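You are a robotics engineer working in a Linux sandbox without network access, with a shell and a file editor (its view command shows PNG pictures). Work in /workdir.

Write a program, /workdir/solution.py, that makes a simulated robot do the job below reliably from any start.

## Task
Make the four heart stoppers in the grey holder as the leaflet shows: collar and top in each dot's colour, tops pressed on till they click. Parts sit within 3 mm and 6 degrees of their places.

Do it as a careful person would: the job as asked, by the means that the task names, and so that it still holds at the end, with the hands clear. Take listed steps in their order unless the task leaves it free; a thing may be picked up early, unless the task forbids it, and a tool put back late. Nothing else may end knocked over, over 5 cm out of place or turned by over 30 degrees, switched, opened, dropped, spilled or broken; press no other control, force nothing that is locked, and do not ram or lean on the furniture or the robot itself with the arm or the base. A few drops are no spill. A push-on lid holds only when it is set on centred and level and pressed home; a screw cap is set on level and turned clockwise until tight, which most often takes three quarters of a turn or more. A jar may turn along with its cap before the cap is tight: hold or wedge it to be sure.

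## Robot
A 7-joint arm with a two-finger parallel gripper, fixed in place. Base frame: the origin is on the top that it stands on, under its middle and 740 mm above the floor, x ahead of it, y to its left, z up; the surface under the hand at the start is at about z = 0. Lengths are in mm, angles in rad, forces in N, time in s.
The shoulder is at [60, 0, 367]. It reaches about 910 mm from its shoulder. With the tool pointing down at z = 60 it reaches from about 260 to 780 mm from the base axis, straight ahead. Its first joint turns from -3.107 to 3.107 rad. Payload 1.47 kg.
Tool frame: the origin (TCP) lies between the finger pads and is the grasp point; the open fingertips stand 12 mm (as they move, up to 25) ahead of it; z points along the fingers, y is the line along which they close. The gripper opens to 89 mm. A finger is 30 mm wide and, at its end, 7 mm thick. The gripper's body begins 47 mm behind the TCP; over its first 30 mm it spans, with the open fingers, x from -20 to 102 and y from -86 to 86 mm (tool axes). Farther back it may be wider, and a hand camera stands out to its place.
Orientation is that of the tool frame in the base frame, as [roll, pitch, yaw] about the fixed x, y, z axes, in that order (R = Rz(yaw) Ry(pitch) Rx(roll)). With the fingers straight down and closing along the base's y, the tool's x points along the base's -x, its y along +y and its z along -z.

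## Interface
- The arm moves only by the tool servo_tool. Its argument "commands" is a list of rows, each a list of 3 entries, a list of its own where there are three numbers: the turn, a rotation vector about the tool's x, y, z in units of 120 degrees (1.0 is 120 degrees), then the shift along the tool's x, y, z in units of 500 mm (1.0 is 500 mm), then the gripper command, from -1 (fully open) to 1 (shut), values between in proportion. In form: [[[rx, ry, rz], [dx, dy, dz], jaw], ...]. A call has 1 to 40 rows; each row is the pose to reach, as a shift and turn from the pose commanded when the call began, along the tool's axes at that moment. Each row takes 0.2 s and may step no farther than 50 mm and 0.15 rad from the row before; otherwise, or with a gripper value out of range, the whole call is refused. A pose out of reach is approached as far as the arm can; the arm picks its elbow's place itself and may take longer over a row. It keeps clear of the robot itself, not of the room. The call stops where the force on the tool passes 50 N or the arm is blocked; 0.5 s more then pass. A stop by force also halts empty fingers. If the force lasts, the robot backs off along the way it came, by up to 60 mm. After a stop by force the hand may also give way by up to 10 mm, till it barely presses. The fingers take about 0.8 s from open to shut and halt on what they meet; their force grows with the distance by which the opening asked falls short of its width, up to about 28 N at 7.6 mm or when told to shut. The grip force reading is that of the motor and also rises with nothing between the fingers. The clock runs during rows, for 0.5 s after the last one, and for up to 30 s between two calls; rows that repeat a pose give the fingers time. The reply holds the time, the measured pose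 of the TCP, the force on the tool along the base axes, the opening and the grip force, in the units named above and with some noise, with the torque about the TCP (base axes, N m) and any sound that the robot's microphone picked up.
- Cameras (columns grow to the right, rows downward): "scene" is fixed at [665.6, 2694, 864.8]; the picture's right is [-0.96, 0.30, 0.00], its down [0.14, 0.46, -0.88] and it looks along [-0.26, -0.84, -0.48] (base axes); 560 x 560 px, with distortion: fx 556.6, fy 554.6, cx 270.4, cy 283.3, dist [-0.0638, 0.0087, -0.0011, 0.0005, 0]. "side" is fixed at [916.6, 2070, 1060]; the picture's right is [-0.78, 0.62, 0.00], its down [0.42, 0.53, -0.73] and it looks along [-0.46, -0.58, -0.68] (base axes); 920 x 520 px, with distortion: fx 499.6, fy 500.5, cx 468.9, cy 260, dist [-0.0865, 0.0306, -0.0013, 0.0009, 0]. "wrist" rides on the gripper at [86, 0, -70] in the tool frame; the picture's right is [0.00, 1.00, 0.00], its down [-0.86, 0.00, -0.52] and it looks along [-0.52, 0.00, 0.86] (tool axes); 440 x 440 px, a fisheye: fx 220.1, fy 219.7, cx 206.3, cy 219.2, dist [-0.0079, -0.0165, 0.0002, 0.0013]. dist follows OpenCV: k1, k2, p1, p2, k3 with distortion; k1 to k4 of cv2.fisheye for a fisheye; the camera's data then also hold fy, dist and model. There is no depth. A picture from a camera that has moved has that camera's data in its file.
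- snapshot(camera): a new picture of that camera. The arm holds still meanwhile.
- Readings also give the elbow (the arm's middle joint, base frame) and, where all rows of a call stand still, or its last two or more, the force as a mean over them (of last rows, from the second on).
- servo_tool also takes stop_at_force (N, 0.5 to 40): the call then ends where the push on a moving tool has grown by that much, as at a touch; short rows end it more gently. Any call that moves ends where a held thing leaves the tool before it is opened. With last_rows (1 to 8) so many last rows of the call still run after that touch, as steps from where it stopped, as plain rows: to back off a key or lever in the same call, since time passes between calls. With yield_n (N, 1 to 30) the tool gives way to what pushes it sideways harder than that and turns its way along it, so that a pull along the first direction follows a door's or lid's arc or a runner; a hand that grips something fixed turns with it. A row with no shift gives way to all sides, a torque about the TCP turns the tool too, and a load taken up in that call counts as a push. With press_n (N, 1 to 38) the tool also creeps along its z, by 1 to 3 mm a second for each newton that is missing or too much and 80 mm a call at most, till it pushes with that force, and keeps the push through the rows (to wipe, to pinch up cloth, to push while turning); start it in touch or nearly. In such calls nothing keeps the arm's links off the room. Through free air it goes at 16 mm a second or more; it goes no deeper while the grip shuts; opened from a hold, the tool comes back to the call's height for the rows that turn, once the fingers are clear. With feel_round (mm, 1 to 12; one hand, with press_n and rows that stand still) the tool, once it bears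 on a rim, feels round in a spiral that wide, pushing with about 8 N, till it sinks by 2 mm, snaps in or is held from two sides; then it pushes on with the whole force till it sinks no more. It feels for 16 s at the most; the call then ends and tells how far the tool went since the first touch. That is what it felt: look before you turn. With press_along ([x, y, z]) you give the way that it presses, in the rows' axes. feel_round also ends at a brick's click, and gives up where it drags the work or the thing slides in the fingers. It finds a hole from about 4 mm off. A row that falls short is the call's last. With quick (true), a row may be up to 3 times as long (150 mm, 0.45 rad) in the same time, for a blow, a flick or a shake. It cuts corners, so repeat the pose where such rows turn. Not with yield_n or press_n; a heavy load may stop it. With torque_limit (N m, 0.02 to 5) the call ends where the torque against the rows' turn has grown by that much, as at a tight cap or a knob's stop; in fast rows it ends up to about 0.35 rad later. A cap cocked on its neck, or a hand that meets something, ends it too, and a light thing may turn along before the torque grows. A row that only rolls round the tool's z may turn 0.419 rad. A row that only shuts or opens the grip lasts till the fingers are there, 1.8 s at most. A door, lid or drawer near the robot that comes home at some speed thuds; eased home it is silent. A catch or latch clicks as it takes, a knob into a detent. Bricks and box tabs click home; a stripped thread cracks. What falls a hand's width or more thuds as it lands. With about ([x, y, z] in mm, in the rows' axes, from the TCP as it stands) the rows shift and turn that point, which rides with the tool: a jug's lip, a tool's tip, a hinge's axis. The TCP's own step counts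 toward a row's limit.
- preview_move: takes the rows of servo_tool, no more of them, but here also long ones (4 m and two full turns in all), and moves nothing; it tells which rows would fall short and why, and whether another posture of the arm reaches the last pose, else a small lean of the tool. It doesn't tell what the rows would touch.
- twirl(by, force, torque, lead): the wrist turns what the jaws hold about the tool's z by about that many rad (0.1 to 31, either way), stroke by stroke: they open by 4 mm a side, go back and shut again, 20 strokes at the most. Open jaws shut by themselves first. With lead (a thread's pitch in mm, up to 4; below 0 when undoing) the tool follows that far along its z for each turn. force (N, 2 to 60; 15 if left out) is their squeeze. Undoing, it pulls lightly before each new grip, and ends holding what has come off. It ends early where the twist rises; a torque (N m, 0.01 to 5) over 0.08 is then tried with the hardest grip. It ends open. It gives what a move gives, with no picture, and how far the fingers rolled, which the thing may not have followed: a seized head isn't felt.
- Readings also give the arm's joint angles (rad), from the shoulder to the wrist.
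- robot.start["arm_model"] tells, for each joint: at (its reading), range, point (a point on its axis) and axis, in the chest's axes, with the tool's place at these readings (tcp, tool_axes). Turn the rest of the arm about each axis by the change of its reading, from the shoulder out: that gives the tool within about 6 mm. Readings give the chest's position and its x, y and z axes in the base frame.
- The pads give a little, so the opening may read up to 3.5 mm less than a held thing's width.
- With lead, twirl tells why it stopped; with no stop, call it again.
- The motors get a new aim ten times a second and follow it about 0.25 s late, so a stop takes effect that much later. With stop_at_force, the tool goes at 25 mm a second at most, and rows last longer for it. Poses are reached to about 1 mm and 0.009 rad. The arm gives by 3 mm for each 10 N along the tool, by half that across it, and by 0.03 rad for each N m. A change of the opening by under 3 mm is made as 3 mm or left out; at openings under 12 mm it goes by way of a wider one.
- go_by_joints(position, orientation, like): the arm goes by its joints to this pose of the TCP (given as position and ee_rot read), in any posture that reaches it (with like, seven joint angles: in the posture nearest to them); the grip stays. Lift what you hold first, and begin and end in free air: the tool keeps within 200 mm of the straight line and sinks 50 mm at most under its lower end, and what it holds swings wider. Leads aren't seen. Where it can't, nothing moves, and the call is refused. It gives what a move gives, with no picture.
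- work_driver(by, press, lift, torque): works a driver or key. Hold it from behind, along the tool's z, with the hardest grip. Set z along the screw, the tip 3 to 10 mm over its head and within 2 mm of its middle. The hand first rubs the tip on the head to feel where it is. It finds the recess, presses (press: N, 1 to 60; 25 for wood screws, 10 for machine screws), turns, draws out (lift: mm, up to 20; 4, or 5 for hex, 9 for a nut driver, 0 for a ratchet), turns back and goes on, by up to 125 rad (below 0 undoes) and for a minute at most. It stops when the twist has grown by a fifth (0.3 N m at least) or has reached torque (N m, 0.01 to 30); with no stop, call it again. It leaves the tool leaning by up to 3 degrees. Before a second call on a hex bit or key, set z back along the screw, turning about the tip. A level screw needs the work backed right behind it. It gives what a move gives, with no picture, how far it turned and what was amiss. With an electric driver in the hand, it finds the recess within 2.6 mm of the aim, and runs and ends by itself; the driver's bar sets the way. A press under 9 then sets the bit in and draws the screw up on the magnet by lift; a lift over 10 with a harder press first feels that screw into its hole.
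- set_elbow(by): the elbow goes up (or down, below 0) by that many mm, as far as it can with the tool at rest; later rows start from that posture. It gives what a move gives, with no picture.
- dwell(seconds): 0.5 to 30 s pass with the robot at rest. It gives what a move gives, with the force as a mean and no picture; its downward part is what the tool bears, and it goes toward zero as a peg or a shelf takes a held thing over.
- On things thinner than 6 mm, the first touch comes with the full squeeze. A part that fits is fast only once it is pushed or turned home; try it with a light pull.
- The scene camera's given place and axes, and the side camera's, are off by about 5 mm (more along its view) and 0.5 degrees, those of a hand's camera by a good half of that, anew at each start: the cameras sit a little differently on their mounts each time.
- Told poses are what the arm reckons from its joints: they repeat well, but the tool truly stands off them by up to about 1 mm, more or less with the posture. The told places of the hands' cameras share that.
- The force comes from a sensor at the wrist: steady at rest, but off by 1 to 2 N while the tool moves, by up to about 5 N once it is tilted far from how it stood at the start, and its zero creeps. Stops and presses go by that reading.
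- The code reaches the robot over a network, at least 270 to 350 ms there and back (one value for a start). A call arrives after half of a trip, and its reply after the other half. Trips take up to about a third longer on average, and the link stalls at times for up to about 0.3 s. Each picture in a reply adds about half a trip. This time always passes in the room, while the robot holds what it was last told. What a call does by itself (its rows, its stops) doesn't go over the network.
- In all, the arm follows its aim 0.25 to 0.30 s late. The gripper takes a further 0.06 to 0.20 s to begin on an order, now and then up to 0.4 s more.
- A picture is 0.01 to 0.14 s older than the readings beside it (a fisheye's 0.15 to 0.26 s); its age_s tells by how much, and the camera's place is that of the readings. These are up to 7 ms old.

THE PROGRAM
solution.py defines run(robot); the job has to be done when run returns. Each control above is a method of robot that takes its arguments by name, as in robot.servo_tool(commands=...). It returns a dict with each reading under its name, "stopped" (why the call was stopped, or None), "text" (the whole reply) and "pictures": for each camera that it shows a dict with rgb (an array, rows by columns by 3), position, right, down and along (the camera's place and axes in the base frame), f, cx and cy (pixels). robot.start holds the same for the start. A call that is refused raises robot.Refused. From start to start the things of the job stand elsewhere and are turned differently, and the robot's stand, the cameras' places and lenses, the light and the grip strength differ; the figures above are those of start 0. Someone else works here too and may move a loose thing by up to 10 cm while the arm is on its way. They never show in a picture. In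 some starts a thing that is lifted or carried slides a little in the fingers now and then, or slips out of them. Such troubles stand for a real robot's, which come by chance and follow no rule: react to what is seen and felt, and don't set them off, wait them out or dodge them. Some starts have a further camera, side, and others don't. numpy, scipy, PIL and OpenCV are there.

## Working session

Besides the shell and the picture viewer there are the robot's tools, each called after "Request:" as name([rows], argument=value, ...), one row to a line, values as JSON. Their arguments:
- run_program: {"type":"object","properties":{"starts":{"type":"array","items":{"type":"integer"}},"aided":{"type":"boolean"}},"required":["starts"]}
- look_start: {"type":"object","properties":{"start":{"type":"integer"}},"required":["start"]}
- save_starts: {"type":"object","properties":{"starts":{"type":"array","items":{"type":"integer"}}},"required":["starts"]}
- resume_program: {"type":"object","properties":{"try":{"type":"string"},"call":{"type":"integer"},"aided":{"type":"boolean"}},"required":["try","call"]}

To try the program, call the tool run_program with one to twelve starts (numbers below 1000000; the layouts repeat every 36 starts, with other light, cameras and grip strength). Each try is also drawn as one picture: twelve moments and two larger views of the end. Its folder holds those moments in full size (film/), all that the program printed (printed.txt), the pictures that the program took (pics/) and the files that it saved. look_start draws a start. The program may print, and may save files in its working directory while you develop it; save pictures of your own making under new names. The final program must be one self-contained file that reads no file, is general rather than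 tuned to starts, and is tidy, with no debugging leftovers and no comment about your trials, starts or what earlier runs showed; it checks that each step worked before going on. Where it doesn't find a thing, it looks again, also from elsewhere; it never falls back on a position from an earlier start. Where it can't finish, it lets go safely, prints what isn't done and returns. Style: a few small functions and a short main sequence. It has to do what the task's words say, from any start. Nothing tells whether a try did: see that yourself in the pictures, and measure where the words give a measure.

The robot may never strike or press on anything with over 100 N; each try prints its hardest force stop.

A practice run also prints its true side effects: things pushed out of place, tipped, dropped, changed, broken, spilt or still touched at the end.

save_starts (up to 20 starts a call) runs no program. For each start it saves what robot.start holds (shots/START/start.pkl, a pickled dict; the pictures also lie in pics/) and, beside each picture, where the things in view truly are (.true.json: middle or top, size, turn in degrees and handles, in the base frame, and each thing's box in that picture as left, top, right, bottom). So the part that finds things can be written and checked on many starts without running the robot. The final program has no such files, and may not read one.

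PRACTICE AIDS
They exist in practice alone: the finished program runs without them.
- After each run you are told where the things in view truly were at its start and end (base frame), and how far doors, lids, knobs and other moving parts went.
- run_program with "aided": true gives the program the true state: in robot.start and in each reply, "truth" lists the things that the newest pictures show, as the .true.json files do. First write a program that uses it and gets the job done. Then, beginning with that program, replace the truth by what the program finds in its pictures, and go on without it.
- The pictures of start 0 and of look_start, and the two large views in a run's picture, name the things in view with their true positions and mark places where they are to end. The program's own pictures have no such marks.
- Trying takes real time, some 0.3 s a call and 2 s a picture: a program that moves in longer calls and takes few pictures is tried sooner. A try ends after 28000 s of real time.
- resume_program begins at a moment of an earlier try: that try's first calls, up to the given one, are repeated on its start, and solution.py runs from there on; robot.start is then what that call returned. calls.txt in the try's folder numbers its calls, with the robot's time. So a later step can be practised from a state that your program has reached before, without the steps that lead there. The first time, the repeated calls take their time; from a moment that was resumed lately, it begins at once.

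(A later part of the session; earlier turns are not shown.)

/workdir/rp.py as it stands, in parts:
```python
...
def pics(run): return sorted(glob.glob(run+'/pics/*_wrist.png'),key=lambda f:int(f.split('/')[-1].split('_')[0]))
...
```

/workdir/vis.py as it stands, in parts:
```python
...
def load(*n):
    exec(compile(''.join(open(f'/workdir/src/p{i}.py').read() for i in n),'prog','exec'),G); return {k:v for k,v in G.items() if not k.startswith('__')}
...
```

```bash
cd /workdir && cat src/p5.py src/p6.py
```

```text
# ---------------------------------------------------------------- finding things

SURE = {"holder": 0.3, "leaflet": 0.21, "block": 0.5, "board": 0.4, "stopper": 0.42, "collar": 0.58, "top": 0.5}
BEYOND_DOUBT = SURE | {"stopper": 0.52, "collar": 0.63, "top": 0.75}


def votes(marks, allowed, count):
    """The poses on the table that gather most from marks: each a map, and the places on the thing where it counts."""
    best, angles = np.full(TABLE.shape[:2], -np.inf), np.zeros(TABLE.shape[:2])
    for angle in range(0, 360, 3):
        tally = sum(np.roll(picture, -cell[:2], (0, 1)) for picture, places in marks
                    for cell in (moved(turn(Z, angle), places) / 4).round().astype(int))
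        best, angles = np.maximum(best, tally), np.where(tally > best, angle, angles)
    peaks = (best == ndimage.maximum_filter(best, 25)) & allowed
    return (shift(TABLE[peaks]) @ turn(Z, angles[peaks]))[np.argsort(-best[peaks])[:count]]


def surest(things):
    return sorted(things, key=lambda thing: -thing.sureness)


def ranked(sought, guesses, views, things, count=4):
    """Things fitted from guesses (a pose and a span) to so many views each, the surest first."""
    guesses = [(replace(sought, pose=pose), span) for pose, span in guesses]
    return surest(fit(guess, telling(views, guess, count), things, span) for guess, span in guesses)


def rim_marks(picture, kind):
    """Marks for a look that lies just inside the rim of a thing's top and not just outside."""
    size = SHAPES[kind][0].high
    rim = np.array([way for way in grid(*[np.linspace(-1, 1, 5)] * 2, [0]) if abs(way).max() == 1])
    return [(picture, rim * (size - 8)), (-picture, rim * (size + 12))]


def find_holder(sought, views, things, allowed):
    """The holder, by its grey top with a row of dark holes and one of coloured dots; the parts in it go along."""
    loose, found = [thing for thing in things if thing.slot is None], []
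    grey, dark, coloured = (overhead(views, loose, look, 40) for look in ("grey", "dark", "any"))
    marks = [(np.clip(blur(picture, 1) - blur(picture, 4), 0, 0.3), places)
             for picture, places in ((dark, HOLES), (coloured, DOTS))]
    for pose in votes(marks + rim_marks(grey / 8, "holder"), allowed, 2):
        for pose in pose @ FLIPS:
            riders = [replace(part, pose=pose @ seat(part.kind, part.slot)) for part in things if part not in loose]
            found += ranked(sought, [(pose, (6, 6, 0, 0, 0, 3))], views, loose + riders)
    return surest(found)


def find_leaflet(sought, views, things, allowed):
    """The leaflet that faces the robot, by the step from table to paper along its foot and the print behind that."""
    def facing(pose):
        return moved(inv(pose), SHOULDER[None])[0, 1] < -180 and (norm(TABLE[allowed] - where(pose), axis=1) < 60).any()

    grey, table, coloured = (overhead(views, things, look, 0) for look in ("grey", "table", "any"))
    paper = blur((grey - np.median(grey[table > 0.7])) * ramp(table, 0.4, 0.7), 1.5)
    printed, line = np.minimum(blur(coloured, 8), 0.05), np.arange(-200, 201, 25)
    marks = [(paper, grid(line, [12], [0])), (-paper, grid(line, [-12], [0])), (printed, grid(line, [90], [0]))]
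    guesses = [(pose, (70, 70, 0, 0, 0, 5)) for pose in votes(marks, allowed, 10) if facing(pose)][:5]
    poses = [found.pose for found in ranked(sought, guesses, views, things, 8) if facing(found.pose)]
    return ranked(sought, [(pose, (15, 15, 0, 0, 0, 2)) for pose in poses[:2]], views, things, 8)


def find_wood(sought, views, things, allowed):
    """The drilled block or the peg board."""
    wood = overhead(views, things, "wood", SHAPES[sought.kind][0].high[2])
    poses = [pose @ turn(Z, angle) for pose in votes(rim_marks(wood, sought.kind), allowed, 2) for angle in (0, 90)]
    return ranked(sought, [(pose, (8, 8, 0, 0, 0, 6)) for pose in poses], views, things)


def patches(sought, views, things, allowed, look, height, radius, count):
    """Poses on the level of the sought thing, under the best round patches of a look at a height over that level."""
    picture = overhead(views, things, look, sought.pose[2, 3] + height)
    return shift(blobs(picture, radius, allowed, count)) @ sought.pose


def colour_amounts(views, points, things=()):
    """How much of each colour the views show at each of the points, where the things don't hide them."""
    shown = [(view.maps, view.unhidden(things, points.mean(0)), view.pixels(points)) for view in views]
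    return {colour: sum(sample(maps[colour] * mask, pixels) for maps, mask, pixels in shown) for colour in COLOURS}


def main_colour(top, views, things):
    """The colour that most of a top has; its veins have others."""
    body = moved(top.pose, grid(range(-16, 17, 4), (-6, 0, 6), range(24, 45, 4)))
    amounts = colour_amounts(telling(views, top, 4), body, things)
    return max(COLOURS, key=lambda colour: np.sum(amounts[colour]))


def find_tops(sought, views, things, allowed):
    """Tops where there is a patch of their colour: lying or leaning, on edge, on the neck, on a peg or on the lobes."""
    tall, found = [thing for thing in things if thing.kind not in ("board", "collar")], []
    lying = shift(19 * Z) @ SPINS[::3] @ turn(X, 93) @ shift(-31 * Z)
    on_edge = shift(22 * Z) @ SPINS[::3] @ turn(Y, 68) @ shift(-31 * Z)
    rests = [(pose, (9, 9, 10, 20, 20, 22)) for pose in lying] + [(pose, (9, 9, 0, 0, 0, 22)) for pose in on_edge]
    rests += [(spin @ pose, (10, 10, 0, 0, 0, 45))
              for pose in (np.eye(4), shift(16 * Z), shift(49 * Z) @ DOWN) for spin in SPINS[:12:6]]
    for place in patches(sought, views, tall, allowed, sought.colour, 24, 24, 12):
        fitted = ranked(sought, [(place @ pose, span) for pose, span in rests], views, things)
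        found += [top for top in fitted[:3] if main_colour(top, views, things) == sought.colour]
        if any(top.sureness > BEYOND_DOUBT["top"] for top in found):
            break
    return surest(found)


def find_collars(sought, views, things, allowed):
    """Collars that lie flat where there is a patch of their colour, or else lean or stand on edge there."""
    places = patches(sought, views, things, allowed, sought.colour, 8, 15, 3)
    found = ranked(sought, [(place, (8, 8, 0, 0, 0, 0)) for place in places], views, things)
    if found and found[0].sureness > SURE["collar"]:
        return found
    tipped = [(place @ shift(rise * Z) @ spin @ turn(X, tilt) @ shift(-6 * Z), (8, 8, 3, 15, 15, 25))
              for place in places for rise, tilt in ((12, 25), (15, 90)) for spin in SPINS[::4]]
    return surest(found + ranked(sought, tipped, views, things))


def stripes(stopper, views):
    """How much darker the views show the three rings of a stopper than the steel between them."""
    heights, contrasts = grid(np.arange(9.5, 31, 3.5), (-1.5, 0, 1.5)).sum(1, keepdims=True), [0]
    for view in views:
        side = turn(Z, bearing(where(inv(stopper.pose) @ view.pose)))
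        pixels = view.pixels(moved(stopper.pose @ side, heights * Z + (5 + heights / 7.5) * X))
        dark = sample(view.maps["dark"], pixels).reshape(-1, 3) * sample(view.open, pixels).min()
        contrasts.append((dark[1::2] - np.maximum(dark[:-1:2], dark[2::2])).mean(0).max())
    return np.mean(np.sort(contrasts)[-2:])


def find_stoppers(sought, views, things, allowed):
    """Stoppers that stand or lie where there are edges and black rings that no known thing accounts for."""
    if not sought.pose[2, 3]:
        allowed = allowed & (blur(overhead(views, things, "table", 0), 8) > 0.3)
    guesses = [(place, (12, 12, 0, 0, 0, 0)) for place in patches(sought, views, things, allowed, "busy", 36, 20, 24)]
    lying = SPINS[::3] @ shift(9.5 * Z) @ turn(X, 77) @ shift(-20 * Z)
    for place in patches(sought, views, things, allowed, "busy", 12, 12, 8):
        guesses += [(pose, (6, 6, 0, 0, 0, 22)) for pose in place @ lying]
    found = ranked(sought, guesses, views, things, 5)
    for stopper in found:
        rings = stripes(stopper, telling(views, stopper, 5))
        stopper.sureness += rings / 2 if stopper.upright else rings - 0.1
    return surest(found)


def dot_pixel(view, holder, place):
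    """Where a view shows the middle of the coloured dot near a place on the holder; NaN unless it shows it whole."""
    disc = grid(*[np.arange(-14, 14.1, 0.5)] * 2, [0])
    disc = disc[norm(disc, axis=1) < 14]
    for _ in range(4):
        pixels = view.pixels(moved(holder.pose, place + disc))
        weights = sample(view.maps["any"], pixels) + 1e-6
        place = place + weights @ disc / weights.sum()
    in_sight = sample(view.open, pixels).min() > 0 and norm(pixels - view.centre, axis=1).max() < 200
    whole = in_sight and 0.15 < weights.mean() < 0.55
    return view.pixels(moved(holder.pose, place[None]))[0] if whole else np.full(2, np.nan)


def calibrate(views, holder):
    """Corrects the camera's mount, and the holder's pose with it, from views of the dots from all sides."""
    def corrected(changes):
        return shift(changes[:3]) @ turn(changes[3:6]), holder.pose @ shift([*changes[6:8], 0]) @ turn(Z, changes[8])

    def misses(changes):
        mount, pose = corrected(changes)
        shown = [view.project(moved(inv(view.pose @ mount) @ pose, DOTS)) for view in views]
        return np.hstack([np.nan_to_num(shown - seen).ravel(), changes[:6] * np.repeat([0.04, 0.4], 3)])

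    views = [view for view in views if norm(where(view.pose) - holder.middle) < 470]
    seen = np.array([[dot_pixel(view, holder, dot) for dot in DOTS] for view in views])
    result = least_squares(misses, np.zeros(9), loss="soft_l1", f_scale=0.2)
    mount, holder.pose = corrected(result.x)
    views[0].mount[:] = views[0].mount @ mount


def dot_colours(views, holder):
    """The colour of the dot at each hole."""
    amounts = colour_amounts(views, moved(holder.pose, DOTS))
    return max(itertools.permutations(COLOURS),
               key=lambda order: sum(amounts[colour][slot] for slot, colour in enumerate(order)))


# ---------------------------------------------------------------- moving

RAISED = np.array([0, -0.37, 0, 2.4, 0, 1.2, 0])


def effort(way):
    return norm(np.diff(way, axis=0) * [3, 4, 3, 3, 1.5, 2, 0.5], axis=1).sum()


class Arm:
    """The robot's controls in terms of poses. It keeps track of the pose last commanded and of the part in the hand."""

    def __init__(self, robot):
        self.robot, self.model, self.mount = robot, Kinematics(robot.start), np.eye(4)
        self.opening, self.load, self.grip, self.clicks, self.failures = 89, None, None, 0, []
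        self.note(robot.start, None)

    def note(self, reply, aim):
        self.pose = shift(reply["position"])
        self.pose[:3, :3] = Rotation.from_euler("xyz", reply["ee_rot"]).as_matrix()
        self.joints, self.gap = np.array(reply["joint angles"]), reply["finger_gap"]
        self.stopped = bool(reply["stopped"]) or "out of reach" in reply["text"]
        self.clicks += "heard: snap" in reply["text"]
        self.aim = self.pose if self.stopped or aim is None else aim
        if self.load:
            self.load.pose = self.pose @ inv(self.grip.hold)
            if self.gap < self.grip.width - 5:
                lost, self.load = self.load, None
                raise Setback(f"the {lost} left the fingers")

    def servo(self, poses, **options):
        steps = inv(self.aim) @ np.array(poses)
        turns = Rotation.from_matrix(steps[:, :3, :3]).as_rotvec(degrees=True) / 120
        rows = [[*row, 1 - self.opening / 44.5] for row in zip(turns.tolist(), (where(steps) / 500).tolist())]
        self.note(self.robot.servo_tool(commands=rows, **options), poses[-1])

    def move(self, *goals, step=20, touch=None):
        """Goes straight from goal to goal, so many mm a row; with touch, till it pushes with so many N."""
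        poses = []
        for start, goal in zip((self.aim, *goals), goals):
            rest = inv(start) @ goal
            rotation = Rotation.from_matrix(rest[:3, :3]).as_rotvec(degrees=True)
            shares = np.linspace(0, 1, int(max(norm(where(rest)) / step, norm(rotation) / 5)) + 2)[1:, None]
            poses += list(start @ shift(shares * where(rest)) @ turn(shares * rotation))
        for some in np.array_split(np.array(poses + poses[-1:]), len(poses) // 32 + 1):
            self.servo(some, **({"stop_at_force": touch} if touch else {}))
            if self.stopped:
                break

    def jaws(self, opening):
        self.opening = float(np.clip(opening, 0, 89))
        self.servo([self.aim] * 3)

    def balls(self):
        """Balls round the hand and what it holds, in the tool frame."""
        held = [replace(self.load, pose=inv(self.grip.hold)).balls] if self.load else []
        return np.vstack([HAND, finger_balls(self.gap), *held])

    def gaps(self, joints, things):
        """How far the arm and its load keep in each posture from the things, and from anything low on the table."""
        balls = np.concatenate([moved_balls(self.model.forward(joints)[0], self.balls()), self.model.balls(joints)], 1)
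        return np.minimum(clearance(balls, things), (balls[..., 2] - balls[..., 3]).min(1) - 60)

    def passes(self, start, end, things):
        """Whether the way between two postures is clear; next to its ends it may be as tight as they are."""
        length = abs(end - start).max()
        gone = np.linspace(0, length, int(length / 0.05) + 2)
        gaps = self.gaps(np.linspace(start, end, len(gone)), things)
        return (gaps + 3 > np.minimum(np.minimum(gaps[0] + 30 * gone, gaps[-1] + 30 * gone[::-1]), 20)).all()

    def detours(self, ways, things):
        """More ways out of a tight place: some of those known, each led on by rising, drawing in or swinging aside."""
        ways = sorted(ways, key=lambda way: norm((way[-1] - RAISED)[1:6]))
        ways = [ways[int(len(ways) * share ** 3)] for share in DICE.random(60)]
        ends = np.array([way[-1] for way in ways])
        steps = np.where([1, 0, 0, 0, 0, 0, 1], 0, RAISED - ends) * DICE.choice([0, 1, 1.5], ends.shape)
        steps += DICE.normal(size=ends.shape) * [0.5, 0, 0, 0.2, 0.1, 0.2, 0.1]
        limits = np.minimum(ends, self.model.low), np.maximum(ends, self.model.high)
        vias = np.clip(ends + steps * DICE.random((60, 1)), *limits)
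        roomy = (self.gaps(vias, things) > 20) & (vias[:, 1] > -0.45)
        return [[*way, via] for way, via, good in zip(ways, vias, roomy) if good and self.passes(way[-1], via, things)]

    def route(self, joints, things):
        """The corners of a short and clear way to a posture."""
        outs, ins = [[self.joints]], [[joints]]
        for _ in range(8):
            pairs = list(itertools.product(outs, ins))
            ways = [np.array(out + back[::-1]) for out, back in pairs]
            halfway = self.gaps(np.array([(out[-1] + back[-1]) / 2 for out, back in pairs]), things)
            hopeful = np.flatnonzero(halfway > 17 * (len(ways) > 1))
            for index in sorted(hopeful, key=lambda index: effort(ways[index]))[:200]:
                if self.passes(pairs[index][0][-1], pairs[index][1][-1], things):
                    return ways[index]
            outs, ins = outs[-30:] + self.detours(outs, things), ins[-30:] + self.detours(ins, things)
        self.failures.append(joints)
        raise NoWay("there is no clear way for the arm")

    def swing(self, pose, joints):
        """Goes to a pose by the joints; where the robot refuses that, the tool is led along the same way."""
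        angles = Rotation.from_matrix(pose[:3, :3]).as_euler("xyz").tolist()
        try:
            reply = self.robot.go_by_joints(position=where(pose).tolist(), orientation=angles, like=joints.tolist())
        except self.robot.Refused:
            self.move(*self.model.forward(np.linspace(self.joints, joints, 12))[0][1:-1], pose)
        else:
            self.note(reply, pose)

    def travel(self, goal, joints, things):
        """Goes to a pose in a posture, past the things."""
        legs = itertools.pairwise(self.route(joints, things))
        stops = np.vstack([np.linspace(a, b, int(abs(b - a)[:6].max() / 0.9) + 2)[1:] for a, b in legs if any(a != b)])
        for pose, stop in zip([*self.model.forward(stops)[0][:-1], goal], stops):
            self.swing(pose, stop)
            if self.stopped:
                self.failures.append(joints)
                raise Setback("the arm was stopped on its way")

    def look(self):
        picture = self.robot.snapshot(camera="wrist")["pictures"]["wrist"]
        return View(picture, self.pose, self.gap, self.mount)
```

```bash
cd /workdir && rm -rf src_037 && cp -r src src_037 && md5sum solution.py
```

```text
7a7a04f13ff16a94d0787ca2aa8ddfaa  solution.py
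```

Request:
run_program(starts=[283,262,260,273,288,301], aided=false)

```text
start 283: the program ran to its end; ended at 1670 s after 612 calls; force stops 0; side effects: none; picture: runs/037_start283/film.png
truly, at the start (base frame, mm): stopper holder middle [429.0, 149.0, 20.0], turned 13.0 degrees; steel stopper middle [217.0, 444.0, 36.0], turned -148.0 degrees; red collar middle [471.0, 250.0, 6.0], turned 32.0 degrees; steel stopper middle [370.0, 268.0, 36.0], turned 21.0 degrees; yellow collar middle [542.0, 287.0, 6.0], turned 178.0 degrees; steel stopper middle [198.0, 294.0, 36.0], turned 41.0 degrees; steel stopper middle [672.0, 234.0, 36.0], turned -131.0 degrees; purple collar middle [442.0, 429.0, 6.0], turned -139.0 degrees; red heart top middle [559.0, 381.0, 10.0], turned 179.0 degrees; yellow heart top middle [756.0, 431.0, 10.0], turned 75.0 degrees; teal heart top middle [627.0, 313.0, 10.0], turned 64.0 degrees; purple heart top middle [841.0, 237.0, 26.0], turned 147.0 degrees
truly, at the end (base frame, mm): stopper holder middle [429.0, 149.0, 20.0], turned 13.0 degrees; steel stopper middle [397.0, 148.0, 42.0], turned 30.0 degrees; red collar middle [336.0, 136.0, 60.0], turned -17.0 degrees; steel stopper middle [336.0, 135.0, 42.0], turned -17.0 degrees; yellow collar middle [397.0, 148.0, 60.0], turned 130.0 degrees; steel stopper middle [457.0, 162.0, 42.0], turned -2.0 degrees; teal collar middle [457.0, 162.0, 60.0], turned 64.0 degrees; steel stopper middle [518.0, 175.0, 42.0], turned -89.0 degrees; purple collar middle [518.0, 175.0, 60.0], turned -171.0 degrees; red heart top middle [336.0, 135.0, 91.0], turned -167.0 degrees; yellow heart top middle [397.0, 148.0, 91.0], turned -167.0 degrees; teal heart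 top middle [457.0, 162.0, 91.0], turned -167.0 degrees; purple heart top middle [518.0, 175.0, 91.0], turned -168.0 degrees; drilled block middle [335.0, 393.0, 19.0], turned 0.0 degrees
Setback: the stopper left the fingers
Setback: the stopper left the fingers
All four heart stoppers are made.

start 262: the program ran to its end; ended at 1195 s after 475 calls; force stops 0; side effects: none; picture: runs/037_start262/film.png
truly, at the start (base frame, mm): stopper holder middle [469.0, 33.0, 20.0], turned 134.0 degrees; steel stopper middle [550.0, 174.0, 36.0], turned -134.0 degrees; red collar middle [646.0, 286.0, 6.0], turned -109.0 degrees; steel stopper middle [586.0, 48.0, 36.0], turned 48.0 degrees; yellow collar middle [637.0, 25.0, 6.0], turned -53.0 degrees; steel stopper middle [598.0, 256.0, 36.0], turned 38.0 degrees; teal collar middle [759.0, 242.0, 6.0], turned 120.0 degrees; steel stopper middle [505.0, 374.0, 36.0], turned -11.0 degrees; purple collar middle [529.0, 83.0, 6.0], turned 129.0 degrees; red heart top middle [339.0, -291.0, 10.0], turned -37.0 degrees; yellow heart top middle [310.0, -53.0, 26.0], turned 12.0 degrees; teal heart top middle [464.0, -80.0, 10.0], turned -107.0 degrees; purple heart top middle [441.0, 183.0, 10.0], turned -93.0 degrees; drilled block middle [677.0, 122.0, 19.0], turned -135.0 degrees; peg board middle [272.0, -19.0, 14.0], turned -120.0 degrees; stopper leaflet middle [656.0, -158.0, 133.0], turned -137.0 degrees
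truly, at the end (base frame, mm): stopper holder middle [469.0, 33.0, 20.0], turned 134.0 degrees; steel stopper middle [443.0, 52.0, 42.0], turned -152.0 degrees; red collar middle [529.0, -37.0, 60.0], turned -140.0 degrees; steel stopper middle [400.0, 96.0, 42.0], turned 46.0 degrees; yellow collar middle [487.0, 7.0, 60.0], turned -84.0 degrees; steel stopper middle [487.0, 7.0, 42.0], turned 7.0 degrees; teal collar middle [444.0, 53.0, 60.0], turned -17.0 degrees; steel stopper middle [529.0, -37.0, 42.0], turned -11.0 degrees; purple collar middle [400.0, 96.0, 60.0], turned 113.0 degrees; red heart top middle [529.0, -37.0, 91.0], turned 134.0 degrees; yellow heart top middle [486.0, 7.0, 91.0], turned -46.0 degrees; teal heart top middle [443.0, 52.0, 91.0], turned 134.0 degrees; purple heart top middle [400.0, 96.0, 91.0], turned 134.0 degrees; peg board middle [272.0, -19.0, 14.0], turned -120.0 degrees; stopper leaflet middle [656.0, -158.0, 133.0], turned -137.0 degrees; drilled block middle [677.0, 122.0, 19.0], turned -135.0 degrees
Setback: the yellow top is no longer where it was
All four heart stoppers are made.

start 260: the program ran to its end; ended at 1525 s after 551 calls; force stops 0; side effects: none; picture: runs/037_start260/film.png
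truly, at the start (base frame, mm): stopper holder middle [520.0, 279.0, 20.0], turned -3.0 degrees; steel stopper middle [398.0, 166.0, 36.0], turned -137.0 degrees; red collar middle [257.0, 272.0, 6.0], turned 110.0 degrees; steel stopper middle [202.0, 445.0, 36.0], turned -15.0 degrees; yellow collar middle [611.0, 178.0, 6.0], turned 114.0 degrees; steel stopper middle [244.0, 376.0, 36.0], turned 93.0 degrees; teal collar middle [573.0, 423.0, 6.0], turned 79.0 degrees; steel stopper middle [255.0, 186.0, 36.0], turned -63.0 degrees; purple collar middle [463.0, 409.0, 6.0], turned 84.0 degrees; red heart top middle [429.0, 387.0, 10.0], turned -53.0 degrees; yellow heart top middle [487.0, 424.0, 17.0], turned -172.0 degrees; teal heart top middle [854.0, 200.0, 41.0], turned 44.0 degrees; purple heart top middle [711.0, 285.0, 10.0], turned 161.0 degrees; drilled block middle [335.0, 393.0, 19.0], turned 0.0 degrees; medium poured block middle [28.0, 324.0, 16.0], turned -20.0 degrees; low poured block middle [-38.0, 419.0, 10.0], turned 80.0 degrees
truly, at the end (base frame, mm): stopper holder middle [520.0, 279.0, 20.0], turned -3.0 degrees; steel stopper middle [613.0, 280.0, 42.0], turned -141.0 degrees; red collar middle [427.0, 289.0, 60.0], turned 92.0 degrees; steel stopper middle [551.0, 284.0, 42.0], turned -62.0 degrees; yellow collar middle [489.0, 286.0, 60.0], turned 111.0 degrees; steel stopper middle [427.0, 289.0, 42.0], turned 92.0 degrees; teal collar middle [550.0, 284.0, 60.0], turned 91.0 degrees; steel stopper middle [489.0, 286.0, 42.0], turned -80.0 degrees; purple collar middle [613.0, 281.0, 60.0], turned 81.0 degrees; red heart top middle [427.0, 289.0, 91.0], turned 178.0 degrees; yellow heart top middle [488.0, 286.0, 91.0],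 turned -3.0 degrees; teal heart top middle [551.0, 284.0, 91.0], turned -2.0 degrees; purple heart top middle [613.0, 280.0, 91.0], turned 178.0 degrees; drilled block middle [335.0, 393.0, 19.0], turned 0.0 degrees
Setback: the yellow top left the fingers
Setback: the red top left the fingers
All four heart stoppers are made.

start 273: the program ran to its end; ended at 1428 s after 569 calls; force stops 0; side effects: none; picture: runs/037_start273/film.png
truly, at the start (base frame, mm): stopper holder middle [257.0, 328.0, 20.0], turned -84.0 degrees; steel stopper middle [331.0, 725.0, 36.0], turned 176.0 degrees; red collar middle [365.0, 624.0, 6.0], turned 23.0 degrees; steel stopper middle [142.0, 510.0, 13.0], turned 150.0 degrees; yellow collar middle [161.0, 457.0, 6.0], turned 77.0 degrees; steel stopper middle [495.0, 590.0, 36.0], turned 75.0 degrees; teal collar middle [119.0, 394.0, 6.0], turned 47.0 degrees; steel stopper middle [219.0, 493.0, 36.0], turned -129.0 degrees; purple collar middle [347.0, 341.0, 6.0], turned -107.0 degrees; red heart top middle [387.0, 277.0, 10.0], turned 175.0 degrees; yellow heart top middle [124.0, 392.0, 21.0], turned -90.0 degrees; teal heart top middle [288.0, 10.0, 10.0], turned -50.0 degrees; purple heart top middle [310.0, 131.0, 26.0], turned 47.0 degrees; stopper leaflet middle [531.0, 334.0, 133.0], turned -89.0 degrees; peg board middle [268.0, 115.0, 14.0], turned -90.0 degrees
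truly, at the end (base frame, mm): stopper holder middle [257.0, 328.0, 20.0], turned -84.0 degrees; steel stopper middle [255.0, 421.0, 42.0], turned -81.0 degrees; red collar middle [255.0, 420.0, 60.0], turned -46.0 degrees; steel stopper middle [261.0, 359.0, 42.0], turned -84.0 degrees; yellow collar middle [261.0, 358.0, 60.0], turned 68.0 degrees; steel stopper middle [272.0, 236.0, 42.0], turned -69.0 degrees; teal collar middle [266.0, 297.0, 60.0], turned 22.0 degrees; steel stopper middle [266.0, 297.0, 42.0], turned -169.0 degrees; purple collar middle [272.0, 236.0, 60.0], turned -102.0 degrees; red heart top middle [255.0, 421.0, 91.0], turned 96.0 degrees; yellow heart top middle [261.0, 359.0, 91.0], turned -84.0 degrees; teal heart top middle [266.0, 297.0, 91.0], turned -84.0 degrees; purple heart top middle [272.0, 236.0, 91.0], turned 95.0 degrees; peg board middle [268.0, 115.0, 14.0], turned -90.0 degrees; stopper leaflet middle [531.0, 334.0, 133.0], turned -89.0 degrees
Setback: the stopper left the fingers
Setback: none of the parts needed next can be found and gripped
Setback: the holder is no longer where it was
All four heart stoppers are made.

start 288: the program ran to its end; ended at 1293 s after 537 calls; force stops 0; side effects: none; picture: runs/037_start288/film.png
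truly, at the start (base frame, mm): stopper holder middle [530.0, 169.0, 20.0], turned -132.0 degrees; steel stopper middle [394.0, 166.0, 36.0], turned -174.0 degrees; red collar middle [483.0, 356.0, 6.0], turned -20.0 degrees; steel stopper middle [453.0, 255.0, 36.0], turned 89.0 degrees; yellow collar middle [714.0, 167.0, 6.0], turned 172.0 degrees; steel stopper middle [633.0, 80.0, 36.0], turned 64.0 degrees; teal collar middle [651.0, 151.0, 6.0], turned -33.0 degrees; steel stopper middle [653.0, 358.0, 36.0], turned -47.0 degrees; purple collar middle [602.0, 441.0, 6.0], turned 143.0 degrees; red heart top middle [557.0, 80.0, 10.0], turned 45.0 degrees; yellow heart top middle [403.0, -142.0, 10.0], turned 172.0 degrees; teal heart top middle [515.0, 30.0, 10.0], turned -69.0 degrees; purple heart top middle [303.0, -127.0, 10.0], turned 7.0 degrees; peg board middle [377.0, -2.0, 14.0], turned -135.0 degrees; stopper leaflet middle [799.0, 56.0, 133.0], turned -134.0 degrees
truly, at the end (base frame, mm): stopper holder middle [530.0, 169.0, 20.0], turned -132.0 degrees; steel stopper middle [598.0, 233.0, 42.0], turned -172.0 degrees; red collar middle [598.0, 234.0, 60.0], turned -32.0 degrees; steel stopper middle [513.0, 141.0, 42.0], turned 65.0 degrees; yellow collar middle [555.0, 187.0, 60.0], turned 160.0 degrees; steel stopper middle [471.0, 96.0, 42.0], turned 49.0 degrees; teal collar middle [513.0, 142.0, 60.0], turned -30.0 degrees; steel stopper middle [555.0, 187.0, 42.0], turned -61.0 degrees; purple collar middle [471.0, 96.0, 60.0], turned 101.0 degrees; red heart top middle [598.0, 234.0, 91.0], turned -133.0 degrees; yellow heart top middle [555.0, 187.0, 91.0], turned 48.0 degrees; teal heart top middle [513.0, 141.0, 91.0], turned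 48.0 degrees; purple heart top middle [471.0, 96.0, 91.0], turned 48.0 degrees; peg board middle [377.0, -2.0, 14.0], turned -135.0 degrees
Setback: the red top left the fingers
All four heart stoppers are made.

start 301: the program ran to its end; ended at 1050 s after 431 calls; force stops 0; side effects: none; picture: runs/037_start301/film.png
truly, at the start (base frame, mm): stopper holder middle [181.0, 369.0, 20.0], turned -93.0 degrees; steel stopper middle [324.0, 491.0, 13.0], turned 8.0 degrees; red collar middle [219.0, 576.0, 6.0], turned 148.0 degrees; steel stopper middle [296.0, 664.0, 36.0], turned 5.0 degrees; yellow collar middle [79.0, 484.0, 6.0], turned 11.0 degrees; steel stopper middle [331.0, 728.0, 36.0], turned 122.0 degrees; teal collar middle [93.0, 330.0, 6.0], turned 115.0 degrees; steel stopper middle [407.0, 589.0, 36.0], turned -91.0 degrees; purple collar middle [35.0, 603.0, 6.0], turned -111.0 degrees; red heart top middle [343.0, 169.0, 10.0], turned -7.0 degrees; yellow heart top middle [285.0, 417.0, 10.0], turned -8.0 degrees; teal heart top middle [355.0, 76.0, 10.0], turned -74.0 degrees; purple heart top middle [355.0, 422.0, 10.0], turned -82.0 degrees; stopper leaflet middle [482.0, 350.0, 133.0], turned -90.0 degrees; peg board middle [218.0, 115.0, 14.0], turned -90.0 degrees; drilled block middle [313.0, 576.0, 19.0], turned -87.0 degrees
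truly, at the end (base frame, mm): stopper holder middle [181.0, 369.0, 20.0], turned -93.0 degrees; steel stopper middle [182.0, 275.0, 42.0], turned 10.0 degrees; red collar middle [190.0, 461.0, 60.0], turned 174.0 degrees; steel stopper middle [185.0, 337.0, 42.0], turned -87.0 degrees; yellow collar middle [188.0, 400.0, 60.0], turned 7.0 degrees; steel stopper middle [191.0, 461.0, 42.0], turned -122.0 degrees; teal collar middle [185.0, 338.0, 60.0], turned 37.0 degrees; steel stopper middle [188.0, 399.0, 42.0], turned -154.0 degrees; purple collar middle [182.0, 275.0, 60.0], turned -68.0 degrees; red heart top middle [191.0, 461.0, 91.0], turned 87.0 degrees; yellow heart top middle [188.0, 399.0, 91.0], turned -93.0 degrees; teal heart top middle [185.0, 337.0, 91.0], turned -93.0 degrees; purple heart top middle [182.0, 275.0, 91.0], turned -93.0 degrees; stopper leaflet middle [482.0, 350.0, 133.0], turned -90.0 degrees; peg board middle [218.0, 115.0, 14.0], turned -90.0 degrees; drilled block middle [313.0, 576.0, 19.0], turned -87.0 degrees
All four heart stoppers are made.
```

View /workdir/runs/037_start273/film.png

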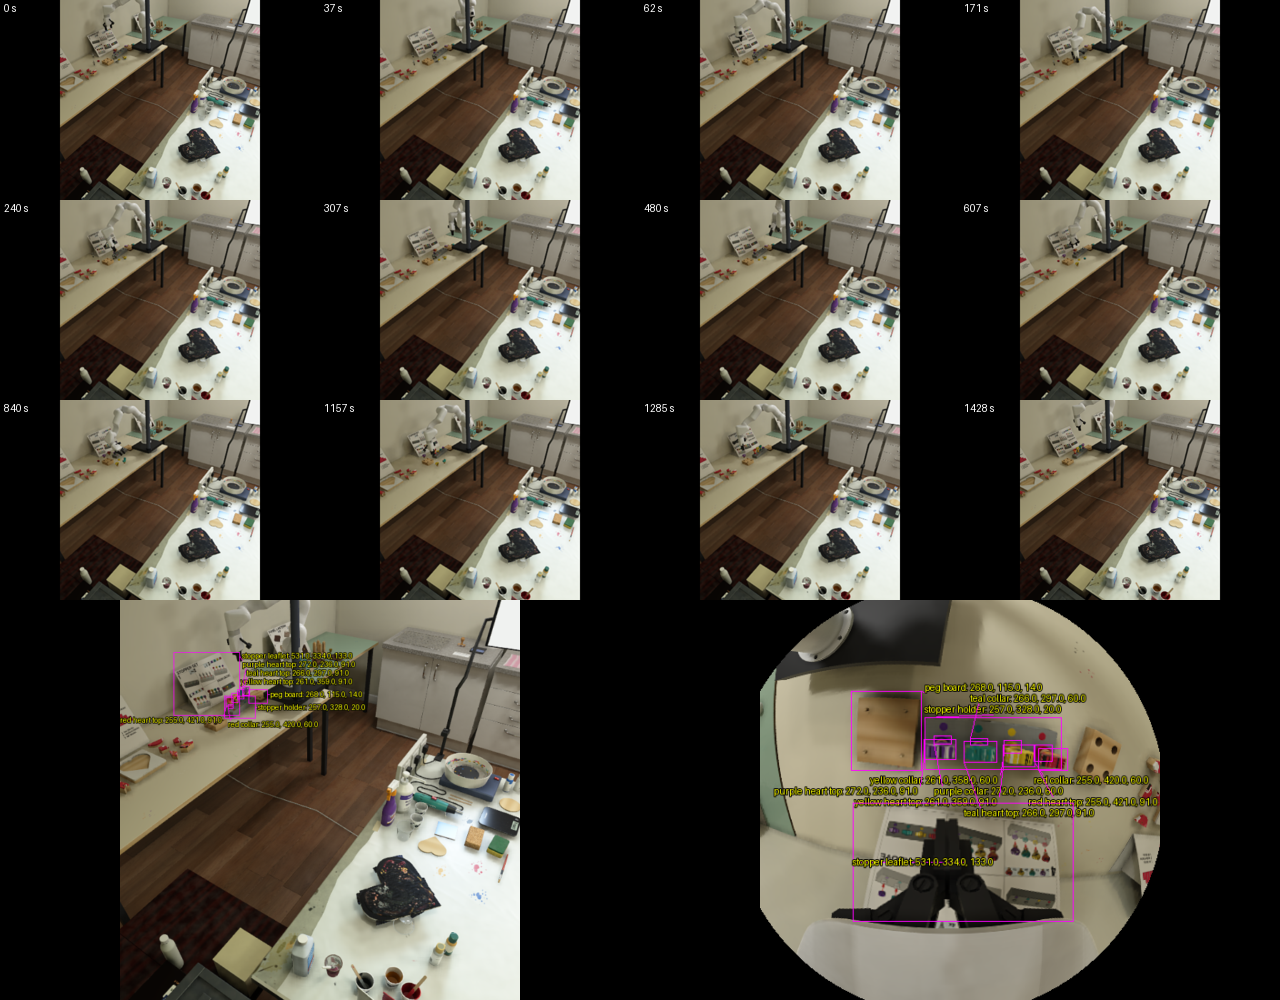

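```bash
cd /workdir; ls runs/037_start273 runs/037_start273/film; for r in runs/037_*; do echo $r $(grep -c "snap" $r/calls.txt) ; done; head -5 runs/037_start273/calls.txt | cut -c1-250
```

```text
runs/037_start273:
calls.txt
film
film.png
pics
printed.txt
solution.py

runs/037_start273/film:
00_0s.png
01_37s.png
02_62s.png
03_171s.png
04_240s.png
05_307s.png
06_480s.png
07_607s.png
08_840s.png
09_1157s.png
10_1285s.png
11_1428s.png
runs/037_start260 177
runs/037_start262 147
runs/037_start273 182
runs/037_start283 191
runs/037_start288 158
runs/037_start301 119
1 1.1 s servo_tool
2 3.4 s servo_tool
3 5.6 s go_by_joints
4 5.9 s snapshot
5 7.8 s go_by_joints
```

Request:
run_program(starts=[266,271,279,285,292,305], aided=false)

```text
start 266: the program ran to its end; ended at 1531 s after 610 calls; force stops 0; side effects: none; picture: runs/038_start266/film.png
truly, at the start (base frame, mm): stopper holder middle [266.0, 272.0, 20.0], turned -93.0 degrees; steel stopper middle [381.0, 247.0, 36.0], turned -95.0 degrees; red collar middle [169.0, 266.0, 6.0], turned -172.0 degrees; steel stopper middle [206.0, 480.0, 36.0], turned -150.0 degrees; yellow collar middle [65.0, 369.0, 6.0], turned 84.0 degrees; steel stopper middle [104.0, 533.0, 36.0], turned -52.0 degrees; teal collar middle [28.0, 302.0, 6.0], turned 177.0 degrees; steel stopper middle [273.0, 607.0, 36.0], turned 20.0 degrees; purple collar middle [129.0, 468.0, 6.0], turned 107.0 degrees; red heart top middle [392.0, 0.0, 10.0], turned 0.0 degrees; yellow heart top middle [82.0, 251.0, 10.0], turned 1.0 degrees; teal heart top middle [243.0, -11.0, 26.0], turned -176.0 degrees; purple heart top middle [395.0, 163.0, 10.0], turned -115.0 degrees; stopper leaflet middle [532.0, 250.0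, 133.0], turned -90.0 degrees; drilled block middle [343.0, 465.0, 19.0], turned -90.0 degrees
truly, at the end (base frame, mm): stopper holder middle [266.0, 272.0, 20.0], turned -93.0 degrees; steel stopper middle [270.0, 240.0, 42.0], turned -111.0 degrees; red collar middle [276.0, 364.0, 60.0], turned 159.0 degrees; steel stopper middle [276.0, 364.0, 42.0], turned 180.0 degrees; yellow collar middle [273.0, 303.0, 60.0], turned 51.0 degrees; steel stopper middle [267.0, 178.0, 42.0], turned -27.0 degrees; teal collar middle [270.0, 240.0, 60.0], turned 129.0 degrees; steel stopper middle [273.0, 303.0, 42.0], turned 0.0 degrees; purple collar middle [267.0, 178.0, 60.0], turned 75.0 degrees; red heart top middle [276.0, 364.0, 91.0], turned -92.0 degrees; yellow heart top middle [273.0, 303.0, 91.0], turned -93.0 degrees; teal heart top middle [270.0, 240.0, 91.0], turned -93.0 degrees; purple heart top middle [267.0, 179.0, 91.0], turned -92.0 degrees; stopper leaflet middle [532.0, 250.0, 133.0], turned -90.0 degrees; drilled block middle [343.0, 465.0, 19.0], turned -90.0 degrees; peg board middle [206.0, -17.0, 14.0], turned -84.0 degrees
Setback: the stopper left the fingers
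Setback: the red top does not go on
Setback: the red top left the fingers
All four heart stoppers are made.

start 271: the program ran to its end; ended at 2310 s after 838 calls; force stops 0; side effects: none; picture: runs/038_start271/film.png
truly, at the start (base frame, mm): stopper holder middle [552.0, 167.0, 20.0], turned -131.0 degrees; steel stopper middle [494.0, 240.0, 36.0], turned -82.0 degrees; red collar middle [647.0, 343.0, 6.0], turned -24.0 degrees; steel stopper middle [541.0, 428.0, 36.0], turned 118.0 degrees; yellow collar middle [703.0, 191.0, 6.0], turned 130.0 degrees; steel stopper middle [622.0, 450.0, 36.0], turned -100.0 degrees; teal collar middle [415.0, 370.0, 6.0], turned 128.0 degrees; steel stopper middle [586.0, 396.0, 36.0], turned -87.0 degrees; purple collar middle [772.0, 368.0, 6.0], turned 20.0 degrees; red heart top middle [271.0, -40.0, 15.0], turned -150.0 degrees; yellow heart top middle [466.0, 299.0, 10.0], turned -72.0 degrees; teal heart top middle [355.0, 49.0, 21.0], turned 15.0 degrees; purple heart top middle [364.0, -39.0, 10.0], turned 10.0 degrees; peg board middle [269.0, 69.0, 14.0], turned -124.0 degrees
truly, at the end (base frame, mm): stopper holder middle [552.0, 167.0, 20.0], turned -131.0 degrees; steel stopper middle [618.0, 233.0, 42.0], turned -62.0 degrees; red collar middle [618.0, 234.0, 60.0], turned -20.0 degrees; steel stopper middle [536.0, 141.0, 42.0], turned 107.0 degrees; yellow collar middle [577.0, 187.0, 60.0], turned 89.0 degrees; steel stopper middle [495.0, 94.0, 42.0], turned -128.0 degrees; teal collar middle [536.0, 141.0, 60.0], turned 87.0 degrees; steel stopper middle [577.0, 187.0, 42.0], turned -81.0 degrees; purple collar middle [854.0, 329.0, 6.0], turned 39.0 degrees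; red heart top middle [531.0, 384.0, 25.0], turned 62.0 degrees; yellow heart top middle [371.0, 289.0, 25.0], turned 29.0 degrees; teal heart top middle [340.0, -128.0, 25.0], turned -121.0 degrees; purple heart top middle [403.0, 194.0, 25.0], turned 1.0 degrees; peg board middle [269.0, 70.0, 14.0], turned -124.0 degrees
Setback: the purple collar could not be gripped
Setback: none of the parts needed next can be found and gripped
Setback: none of the parts needed next can be found and gripped
Setback: none of the parts needed next can be found and gripped
Setback: none of the parts needed next can be found and gripped
Setback: none of the parts needed next can be found and gripped
Setback: none of the parts needed next can be found and gripped
Setback: none of the parts needed next can be found and gripped
Setback: none of the parts needed next can be found and gripped
Setback: none of the parts needed next can be found and gripped
Setback: none of the parts needed next can be found and gripped
Not done: collar at hole 4, top at hole 1, top at hole 2, top at hole 3, top at hole 4

start 279: the program ran to its end; ended at 1333 s after 534 calls; force stops 0; side effects: none; picture: runs/038_start279/film.png
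truly, at the start (base frame, mm): stopper holder middle [416.0, 83.0, 20.0], turned -50.0 degrees; steel stopper middle [346.0, 250.0, 36.0], turned 7.0 degrees; red collar middle [446.0, 319.0, 6.0], turned 42.0 degrees; steel stopper middle [396.0, 447.0, 36.0], turned -135.0 degrees; yellow collar middle [485.0, 180.0, 6.0], turned 67.0 degrees; steel stopper middle [520.0, 339.0, 36.0], turned -113.0 degrees; teal collar middle [570.0, 372.0, 6.0], turned 56.0 degrees; steel stopper middle [523.0, 110.0, 36.0], turned 99.0 degrees; purple collar middle [661.0, 282.0, 6.0], turned -157.0 degrees; red heart top middle [326.0, -130.0, 10.0], turned 35.0 degrees; yellow heart top middle [285.0, 200.0, 10.0], turned -81.0 degrees; teal heart top middle [180.0, -185.0, 10.0], turned 74.0 degrees; purple heart top middle [301.0, -183.0, 10.0], turned -74.0 degrees; drilled block middle [607.0, 192.0, 19.0], turned -135.0 degrees; stopper leaflet middle [599.0, -83.0, 133.0], turned -136.0 degrees
truly, at the end (base frame, mm): stopper holder middle [416.0, 83.0, 20.0], turned -50.0 degrees; steel stopper middle [401.0, 110.0, 42.0], turned 107.0 degrees; red collar middle [360.0, 158.0, 60.0], turned -7.0 degrees; steel stopper middle [441.0, 63.0, 42.0], turned 177.0 degrees; yellow collar middle [401.0, 110.0, 60.0], turned 70.0 degrees; steel stopper middle [481.0, 16.0, 42.0], turned -117.0 degrees; teal collar middle [440.0, 62.0, 60.0], turned 21.0 degrees; steel stopper middle [361.0, 158.0, 42.0], turned 108.0 degrees; purple collar middle [481.0, 16.0, 60.0], turned 153.0 degrees; red heart top middle [361.0, 158.0, 91.0], turned 130.0 degrees; yellow heart top middle [401.0, 110.0, 91.0], turned -50.0 degrees; teal heart top middle [440.0, 63.0, 91.0], turned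 -50.0 degrees; purple heart top middle [481.0, 16.0, 91.0], turned -49.0 degrees; stopper leaflet middle [599.0, -83.0, 133.0], turned -136.0 degrees; peg board middle [235.0, -73.0, 14.0], turned -135.0 degrees; drilled block middle [607.0, 192.0, 19.0], turned -135.0 degrees
Setback: the stopper left the fingers
Setback: the red top left the fingers
All four heart stoppers are made.

start 285: the program ran to its end; ended at 1489 s after 556 calls; force stops 0; side effects: none; picture: runs/038_start285/film.png
truly, at the start (base frame, mm): stopper holder middle [373.0, -9.0, 20.0], turned -134.0 degrees; steel stopper middle [212.0, -56.0, 36.0], turned 37.0 degrees; red collar middle [659.0, 169.0, 6.0], turned -2.0 degrees; steel stopper middle [243.0, 21.0, 36.0], turned -142.0 degrees; yellow collar middle [317.0, 141.0, 6.0], turned 62.0 degrees; steel stopper middle [266.0, 240.0, 36.0], turned -114.0 degrees; teal collar middle [727.0, 117.0, 6.0], turned -84.0 degrees; steel stopper middle [404.0, -151.0, 36.0], turned -38.0 degrees; purple collar middle [487.0, 131.0, 6.0], turned 9.0 degrees; red heart top middle [132.0, -316.0, 10.0], turned 56.0 degrees; yellow heart top middle [207.0, -245.0, 18.0], turned -65.0 degrees; teal heart top middle [332.0, -221.0, 10.0], turned 156.0 degrees; purple heart top middle [252.0, -279.0, 10.0], turned 117.0 degrees; drilled block middle [571.0, 86.0, 19.0], turned -135.0 degrees; stopper leaflet middle [553.0, -199.0, 133.0], turned -135.0 degrees
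truly, at the end (base frame, mm): stopper holder middle [373.0, -9.0, 20.0], turned -134.0 degrees; steel stopper middle [398.0, 9.0, 42.0], turned 53.0 degrees; red collar middle [442.0, 53.0, 60.0], turned -15.0 degrees; steel stopper middle [355.0, -36.0, 42.0], turned -154.0 degrees; yellow collar middle [399.0, 9.0, 60.0], turned 50.0 degrees; steel stopper middle [312.0, -80.0, 42.0], turned -170.0 degrees; teal collar middle [356.0, -36.0, 60.0], turned 171.0 degrees; steel stopper middle [442.0, 53.0, 42.0], turned -36.0 degrees; purple collar middle [312.0, -80.0, 60.0], turned 25.0 degrees; red heart top middle [442.0, 53.0, 91.0], turned -134.0 degrees; yellow heart top middle [398.0, 9.0, 91.0], turned -134.0 degrees; teal heart top middle [356.0, -36.0, 91.0], turned -134.0 degrees; purple heart top middle [312.0, -80.0, 91.0], turned 46.0 degrees; stopper leaflet middle [553.0, -199.0, 133.0], turned -135.0 degrees; drilled block middle [571.0, 86.0, 19.0], turned -135.0 degrees; peg board middle [174.0, -157.0, 14.0], turned -136.0 degrees
Setback: the purple top left the fingers
Setback: the yellow collar left the fingers
All four heart stoppers are made.

start 292: the program ran to its end; ended at 1294 s after 478 calls; force stops 0; side effects: none; picture: runs/038_start292/film.png
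truly, at the start (base frame, mm): stopper holder middle [208.0, 300.0, 20.0], turned -90.0 degrees; steel stopper middle [76.0, 497.0, 36.0], turned -116.0 degrees; red collar middle [318.0, 270.0, 6.0], turned -166.0 degrees; steel stopper middle [56.0, 617.0, 36.0], turned -133.0 degrees; yellow collar middle [48.0, 384.0, 6.0], turned -132.0 degrees; steel stopper middle [412.0, 550.0, 36.0], turned -111.0 degrees; teal collar middle [129.0, 355.0, 6.0], turned -143.0 degrees; steel stopper middle [183.0, 509.0, 36.0], turned 35.0 degrees; purple collar middle [315.0, 333.0, 6.0], turned -168.0 degrees; red heart top middle [349.0, 4.0, 10.0], turned -151.0 degrees; yellow heart top middle [286.0, 176.0, 10.0], turned -7.0 degrees; teal heart top middle [106.0, 351.0, 18.0], turned -91.0 degrees; purple heart top middle [33.0, 301.0, 10.0], turned -75.0 degrees; drilled block middle [293.0, 515.0, 19.0], turned -90.0 degrees; stopper leaflet middle [482.0, 300.0, 133.0], turned -90.0 degrees; tall poured block middle [127.0, 825.0, 21.0], turned 10.0 degrees
truly, at the end (base frame, mm): stopper holder middle [208.0, 300.0, 20.0], turned -90.0 degrees; steel stopper middle [215.0, 331.0, 42.0], turned -145.0 degrees; red collar middle [215.0, 393.0, 60.0], turned -150.0 degrees; steel stopper middle [214.0, 206.0, 42.0], turned -90.0 degrees; yellow collar middle [215.0, 331.0, 60.0], turned -146.0 degrees; steel stopper middle [213.0, 268.0, 42.0], turned -155.0 degrees; teal collar middle [213.0, 269.0, 60.0], turned 126.0 degrees; steel stopper middle [215.0, 393.0, 42.0], turned 6.0 degrees; purple collar middle [214.0, 206.0, 60.0], turned 178.0 degrees; red heart top middle [215.0, 393.0, 91.0], turned -89.0 degrees; yellow heart top middle [215.0, 330.0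, 91.0], turned 90.0 degrees; teal heart top middle [213.0, 268.0, 91.0], turned -90.0 degrees; purple heart top middle [214.0, 206.0, 91.0], turned -89.0 degrees; stopper leaflet middle [482.0, 300.0, 133.0], turned -90.0 degrees; drilled block middle [293.0, 515.0, 19.0], turned -90.0 degrees; peg board middle [218.0, 65.0, 14.0], turned -90.0 degrees
All four heart stoppers are made.

start 305: the program ran to its end; ended at 1237 s after 493 calls; force stops 0; side effects: none; picture: runs/038_start305/film.png
truly, at the start (base frame, mm): stopper holder middle [403.0, 128.0, 20.0], turned -153.0 degrees; steel stopper middle [224.0, 290.0, 36.0], turned 97.0 degrees; red collar middle [340.0, 223.0, 6.0], turned -79.0 degrees; steel stopper middle [429.0, 346.0, 36.0], turned 64.0 degrees; yellow collar middle [713.0, 410.0, 6.0], turned -35.0 degrees; steel stopper middle [657.0, 320.0, 36.0], turned 78.0 degrees; teal collar middle [373.0, 489.0, 6.0], turned 130.0 degrees; steel stopper middle [500.0, 438.0, 36.0], turned -8.0 degrees; purple collar middle [349.0, 337.0, 6.0], turned -152.0 degrees; red heart top middle [331.0, 244.0, 18.0], turned -162.0 degrees; yellow heart top middle [172.0, -123.0, 10.0], turned -11.0 degrees; teal heart top middle [262.0, -162.0, 10.0], turned 179.0 degrees; purple heart top middle [321.0, -116.0, 10.0], turned -178.0 degrees
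truly, at the end (base frame, mm): stopper holder middle [403.0, 128.0, 20.0], turned -153.0 degrees; steel stopper middle [433.0, 137.0, 42.0], turned 48.0 degrees; red collar middle [488.0, 165.0, 60.0], turned -114.0 degrees; steel stopper middle [488.0, 165.0, 42.0], turned 47.0 degrees; yellow collar middle [433.0, 137.0, 60.0], turned 66.0 degrees; steel stopper middle [322.0, 80.0, 42.0], turned 1.0 degrees; teal collar middle [378.0, 109.0, 60.0], turned 67.0 degrees; steel stopper middle [378.0, 108.0, 42.0], turned 20.0 degrees; purple collar middle [323.0, 80.0, 60.0], turned -170.0 degrees; red heart top middle [488.0, 165.0, 91.0], turned 27.0 degrees; yellow heart top middle [433.0, 137.0, 91.0], turned -153.0 degrees; teal heart top middle [378.0, 108.0, 91.0], turned 28.0 degrees; purple heart top middle [322.0, 80.0, 91.0], turned 27.0 degrees; stopper leaflet middle [605.0, 10.0, 133.0], turned -138.0 degrees; peg board middle [235.0, -2.0, 14.0], turned -135.0 degrees; drilled block middle [607.0, 263.0, 19.0], turned -135.0 degrees
Setback: the yellow top could not be gripped
All four heart stoppers are made.
```

```bash
cd /workdir && export OMP_NUM_THREADS=1 OPENBLAS_NUM_THREADS=1; cat mont.py; python - <<'E'
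from rp import *
np.set_printoptions(precision=0,suppress=True,linewidth=200)
run='runs/038_start271'
P=pics(run); print(len(P))
for n,f in enumerate(P):
    p=json.load(open(f[:-4]+'.json')); p=p.get('camera',p)
    pos=np.array(p['position'])
    if n<135 and pos[2]<190 and np.hypot(pos[0]-800,pos[1]-350)<200: print(n,f.split('/')[-1],pos,np.round(p['along'],2).tolist())
E
```

```text
import sys,glob
from PIL import Image,ImageDraw
def mont(files,out,cols=3,scale=1.0,crop=None,labels=None):
    ims=[Image.open(f).convert('RGB') for f in files]
    if crop: ims=[i.crop(crop) for i in ims]
    w,h=[int(v*scale) for v in ims[0].size]
    M=Image.new('RGB',(w*cols,h*((len(ims)+cols-1)//cols)))
    for k,(i,f) in enumerate(zip(ims,files)):
        i=i.resize((w,h),Image.BICUBIC); ImageDraw.Draw(i).text((3,3),(labels[k]+' ' if labels else '')+f.split('/')[-1][:24],fill=(0,255,255))
        M.paste(i,(w*(k%cols),h*(k//cols)))
    M.save(out)
if __name__=='__main__':
    d=sys.argv[1]; cols=int(sys.argv[2]); sc=float(sys.argv[3]); fs=sorted(glob.glob(d+'/pics/*_wrist.png'),key=lambda f:int(f.split('/')[-1].split('_')[0]))
    mont([fs[int(n)] for n in sys.argv[4:]],'/workdir/v/m.png',cols,sc,labels=['p'+n for n in sys.argv[4:]])
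310
30 093_wrist.png [672. 396. 179.] [-0.52, -0.0, -0.86]
40 136_wrist.png [698. 493. 184.] [-0.44, -0.26, -0.86]
77 285_wrist.png [671. 261. 145.] [-0.14, 0.5, -0.86]
82 303_wrist.png [765. 252. 145.] [-0.37, -0.37, -0.86]
92 339_wrist.png [785. 381. 184.] [-0.01, -0.02, -1.0]
```

```bash
cd /workdir && export OMP_NUM_THREADS=1 OPENBLAS_NUM_THREADS=1; python - <<'E'
from rp import *
np.set_printoptions(precision=0,suppress=True,linewidth=200)
run='runs/038_start271'
P=pics(run)
for n,f in enumerate(P):
    p=json.load(open(f[:-4]+'.json')); p=p.get('camera',p)
    pos=np.array(p['position'])
    if 130<n<200 and np.hypot(pos[0]-800,pos[1]-350)<230 and pos[2]<260: print(n,f.split('/')[-1],pos,np.round(p['along'],2).tolist())
E
python mont.py runs/038_start271 4 0.7 30 77 82 92
```

```text
(no output)
```

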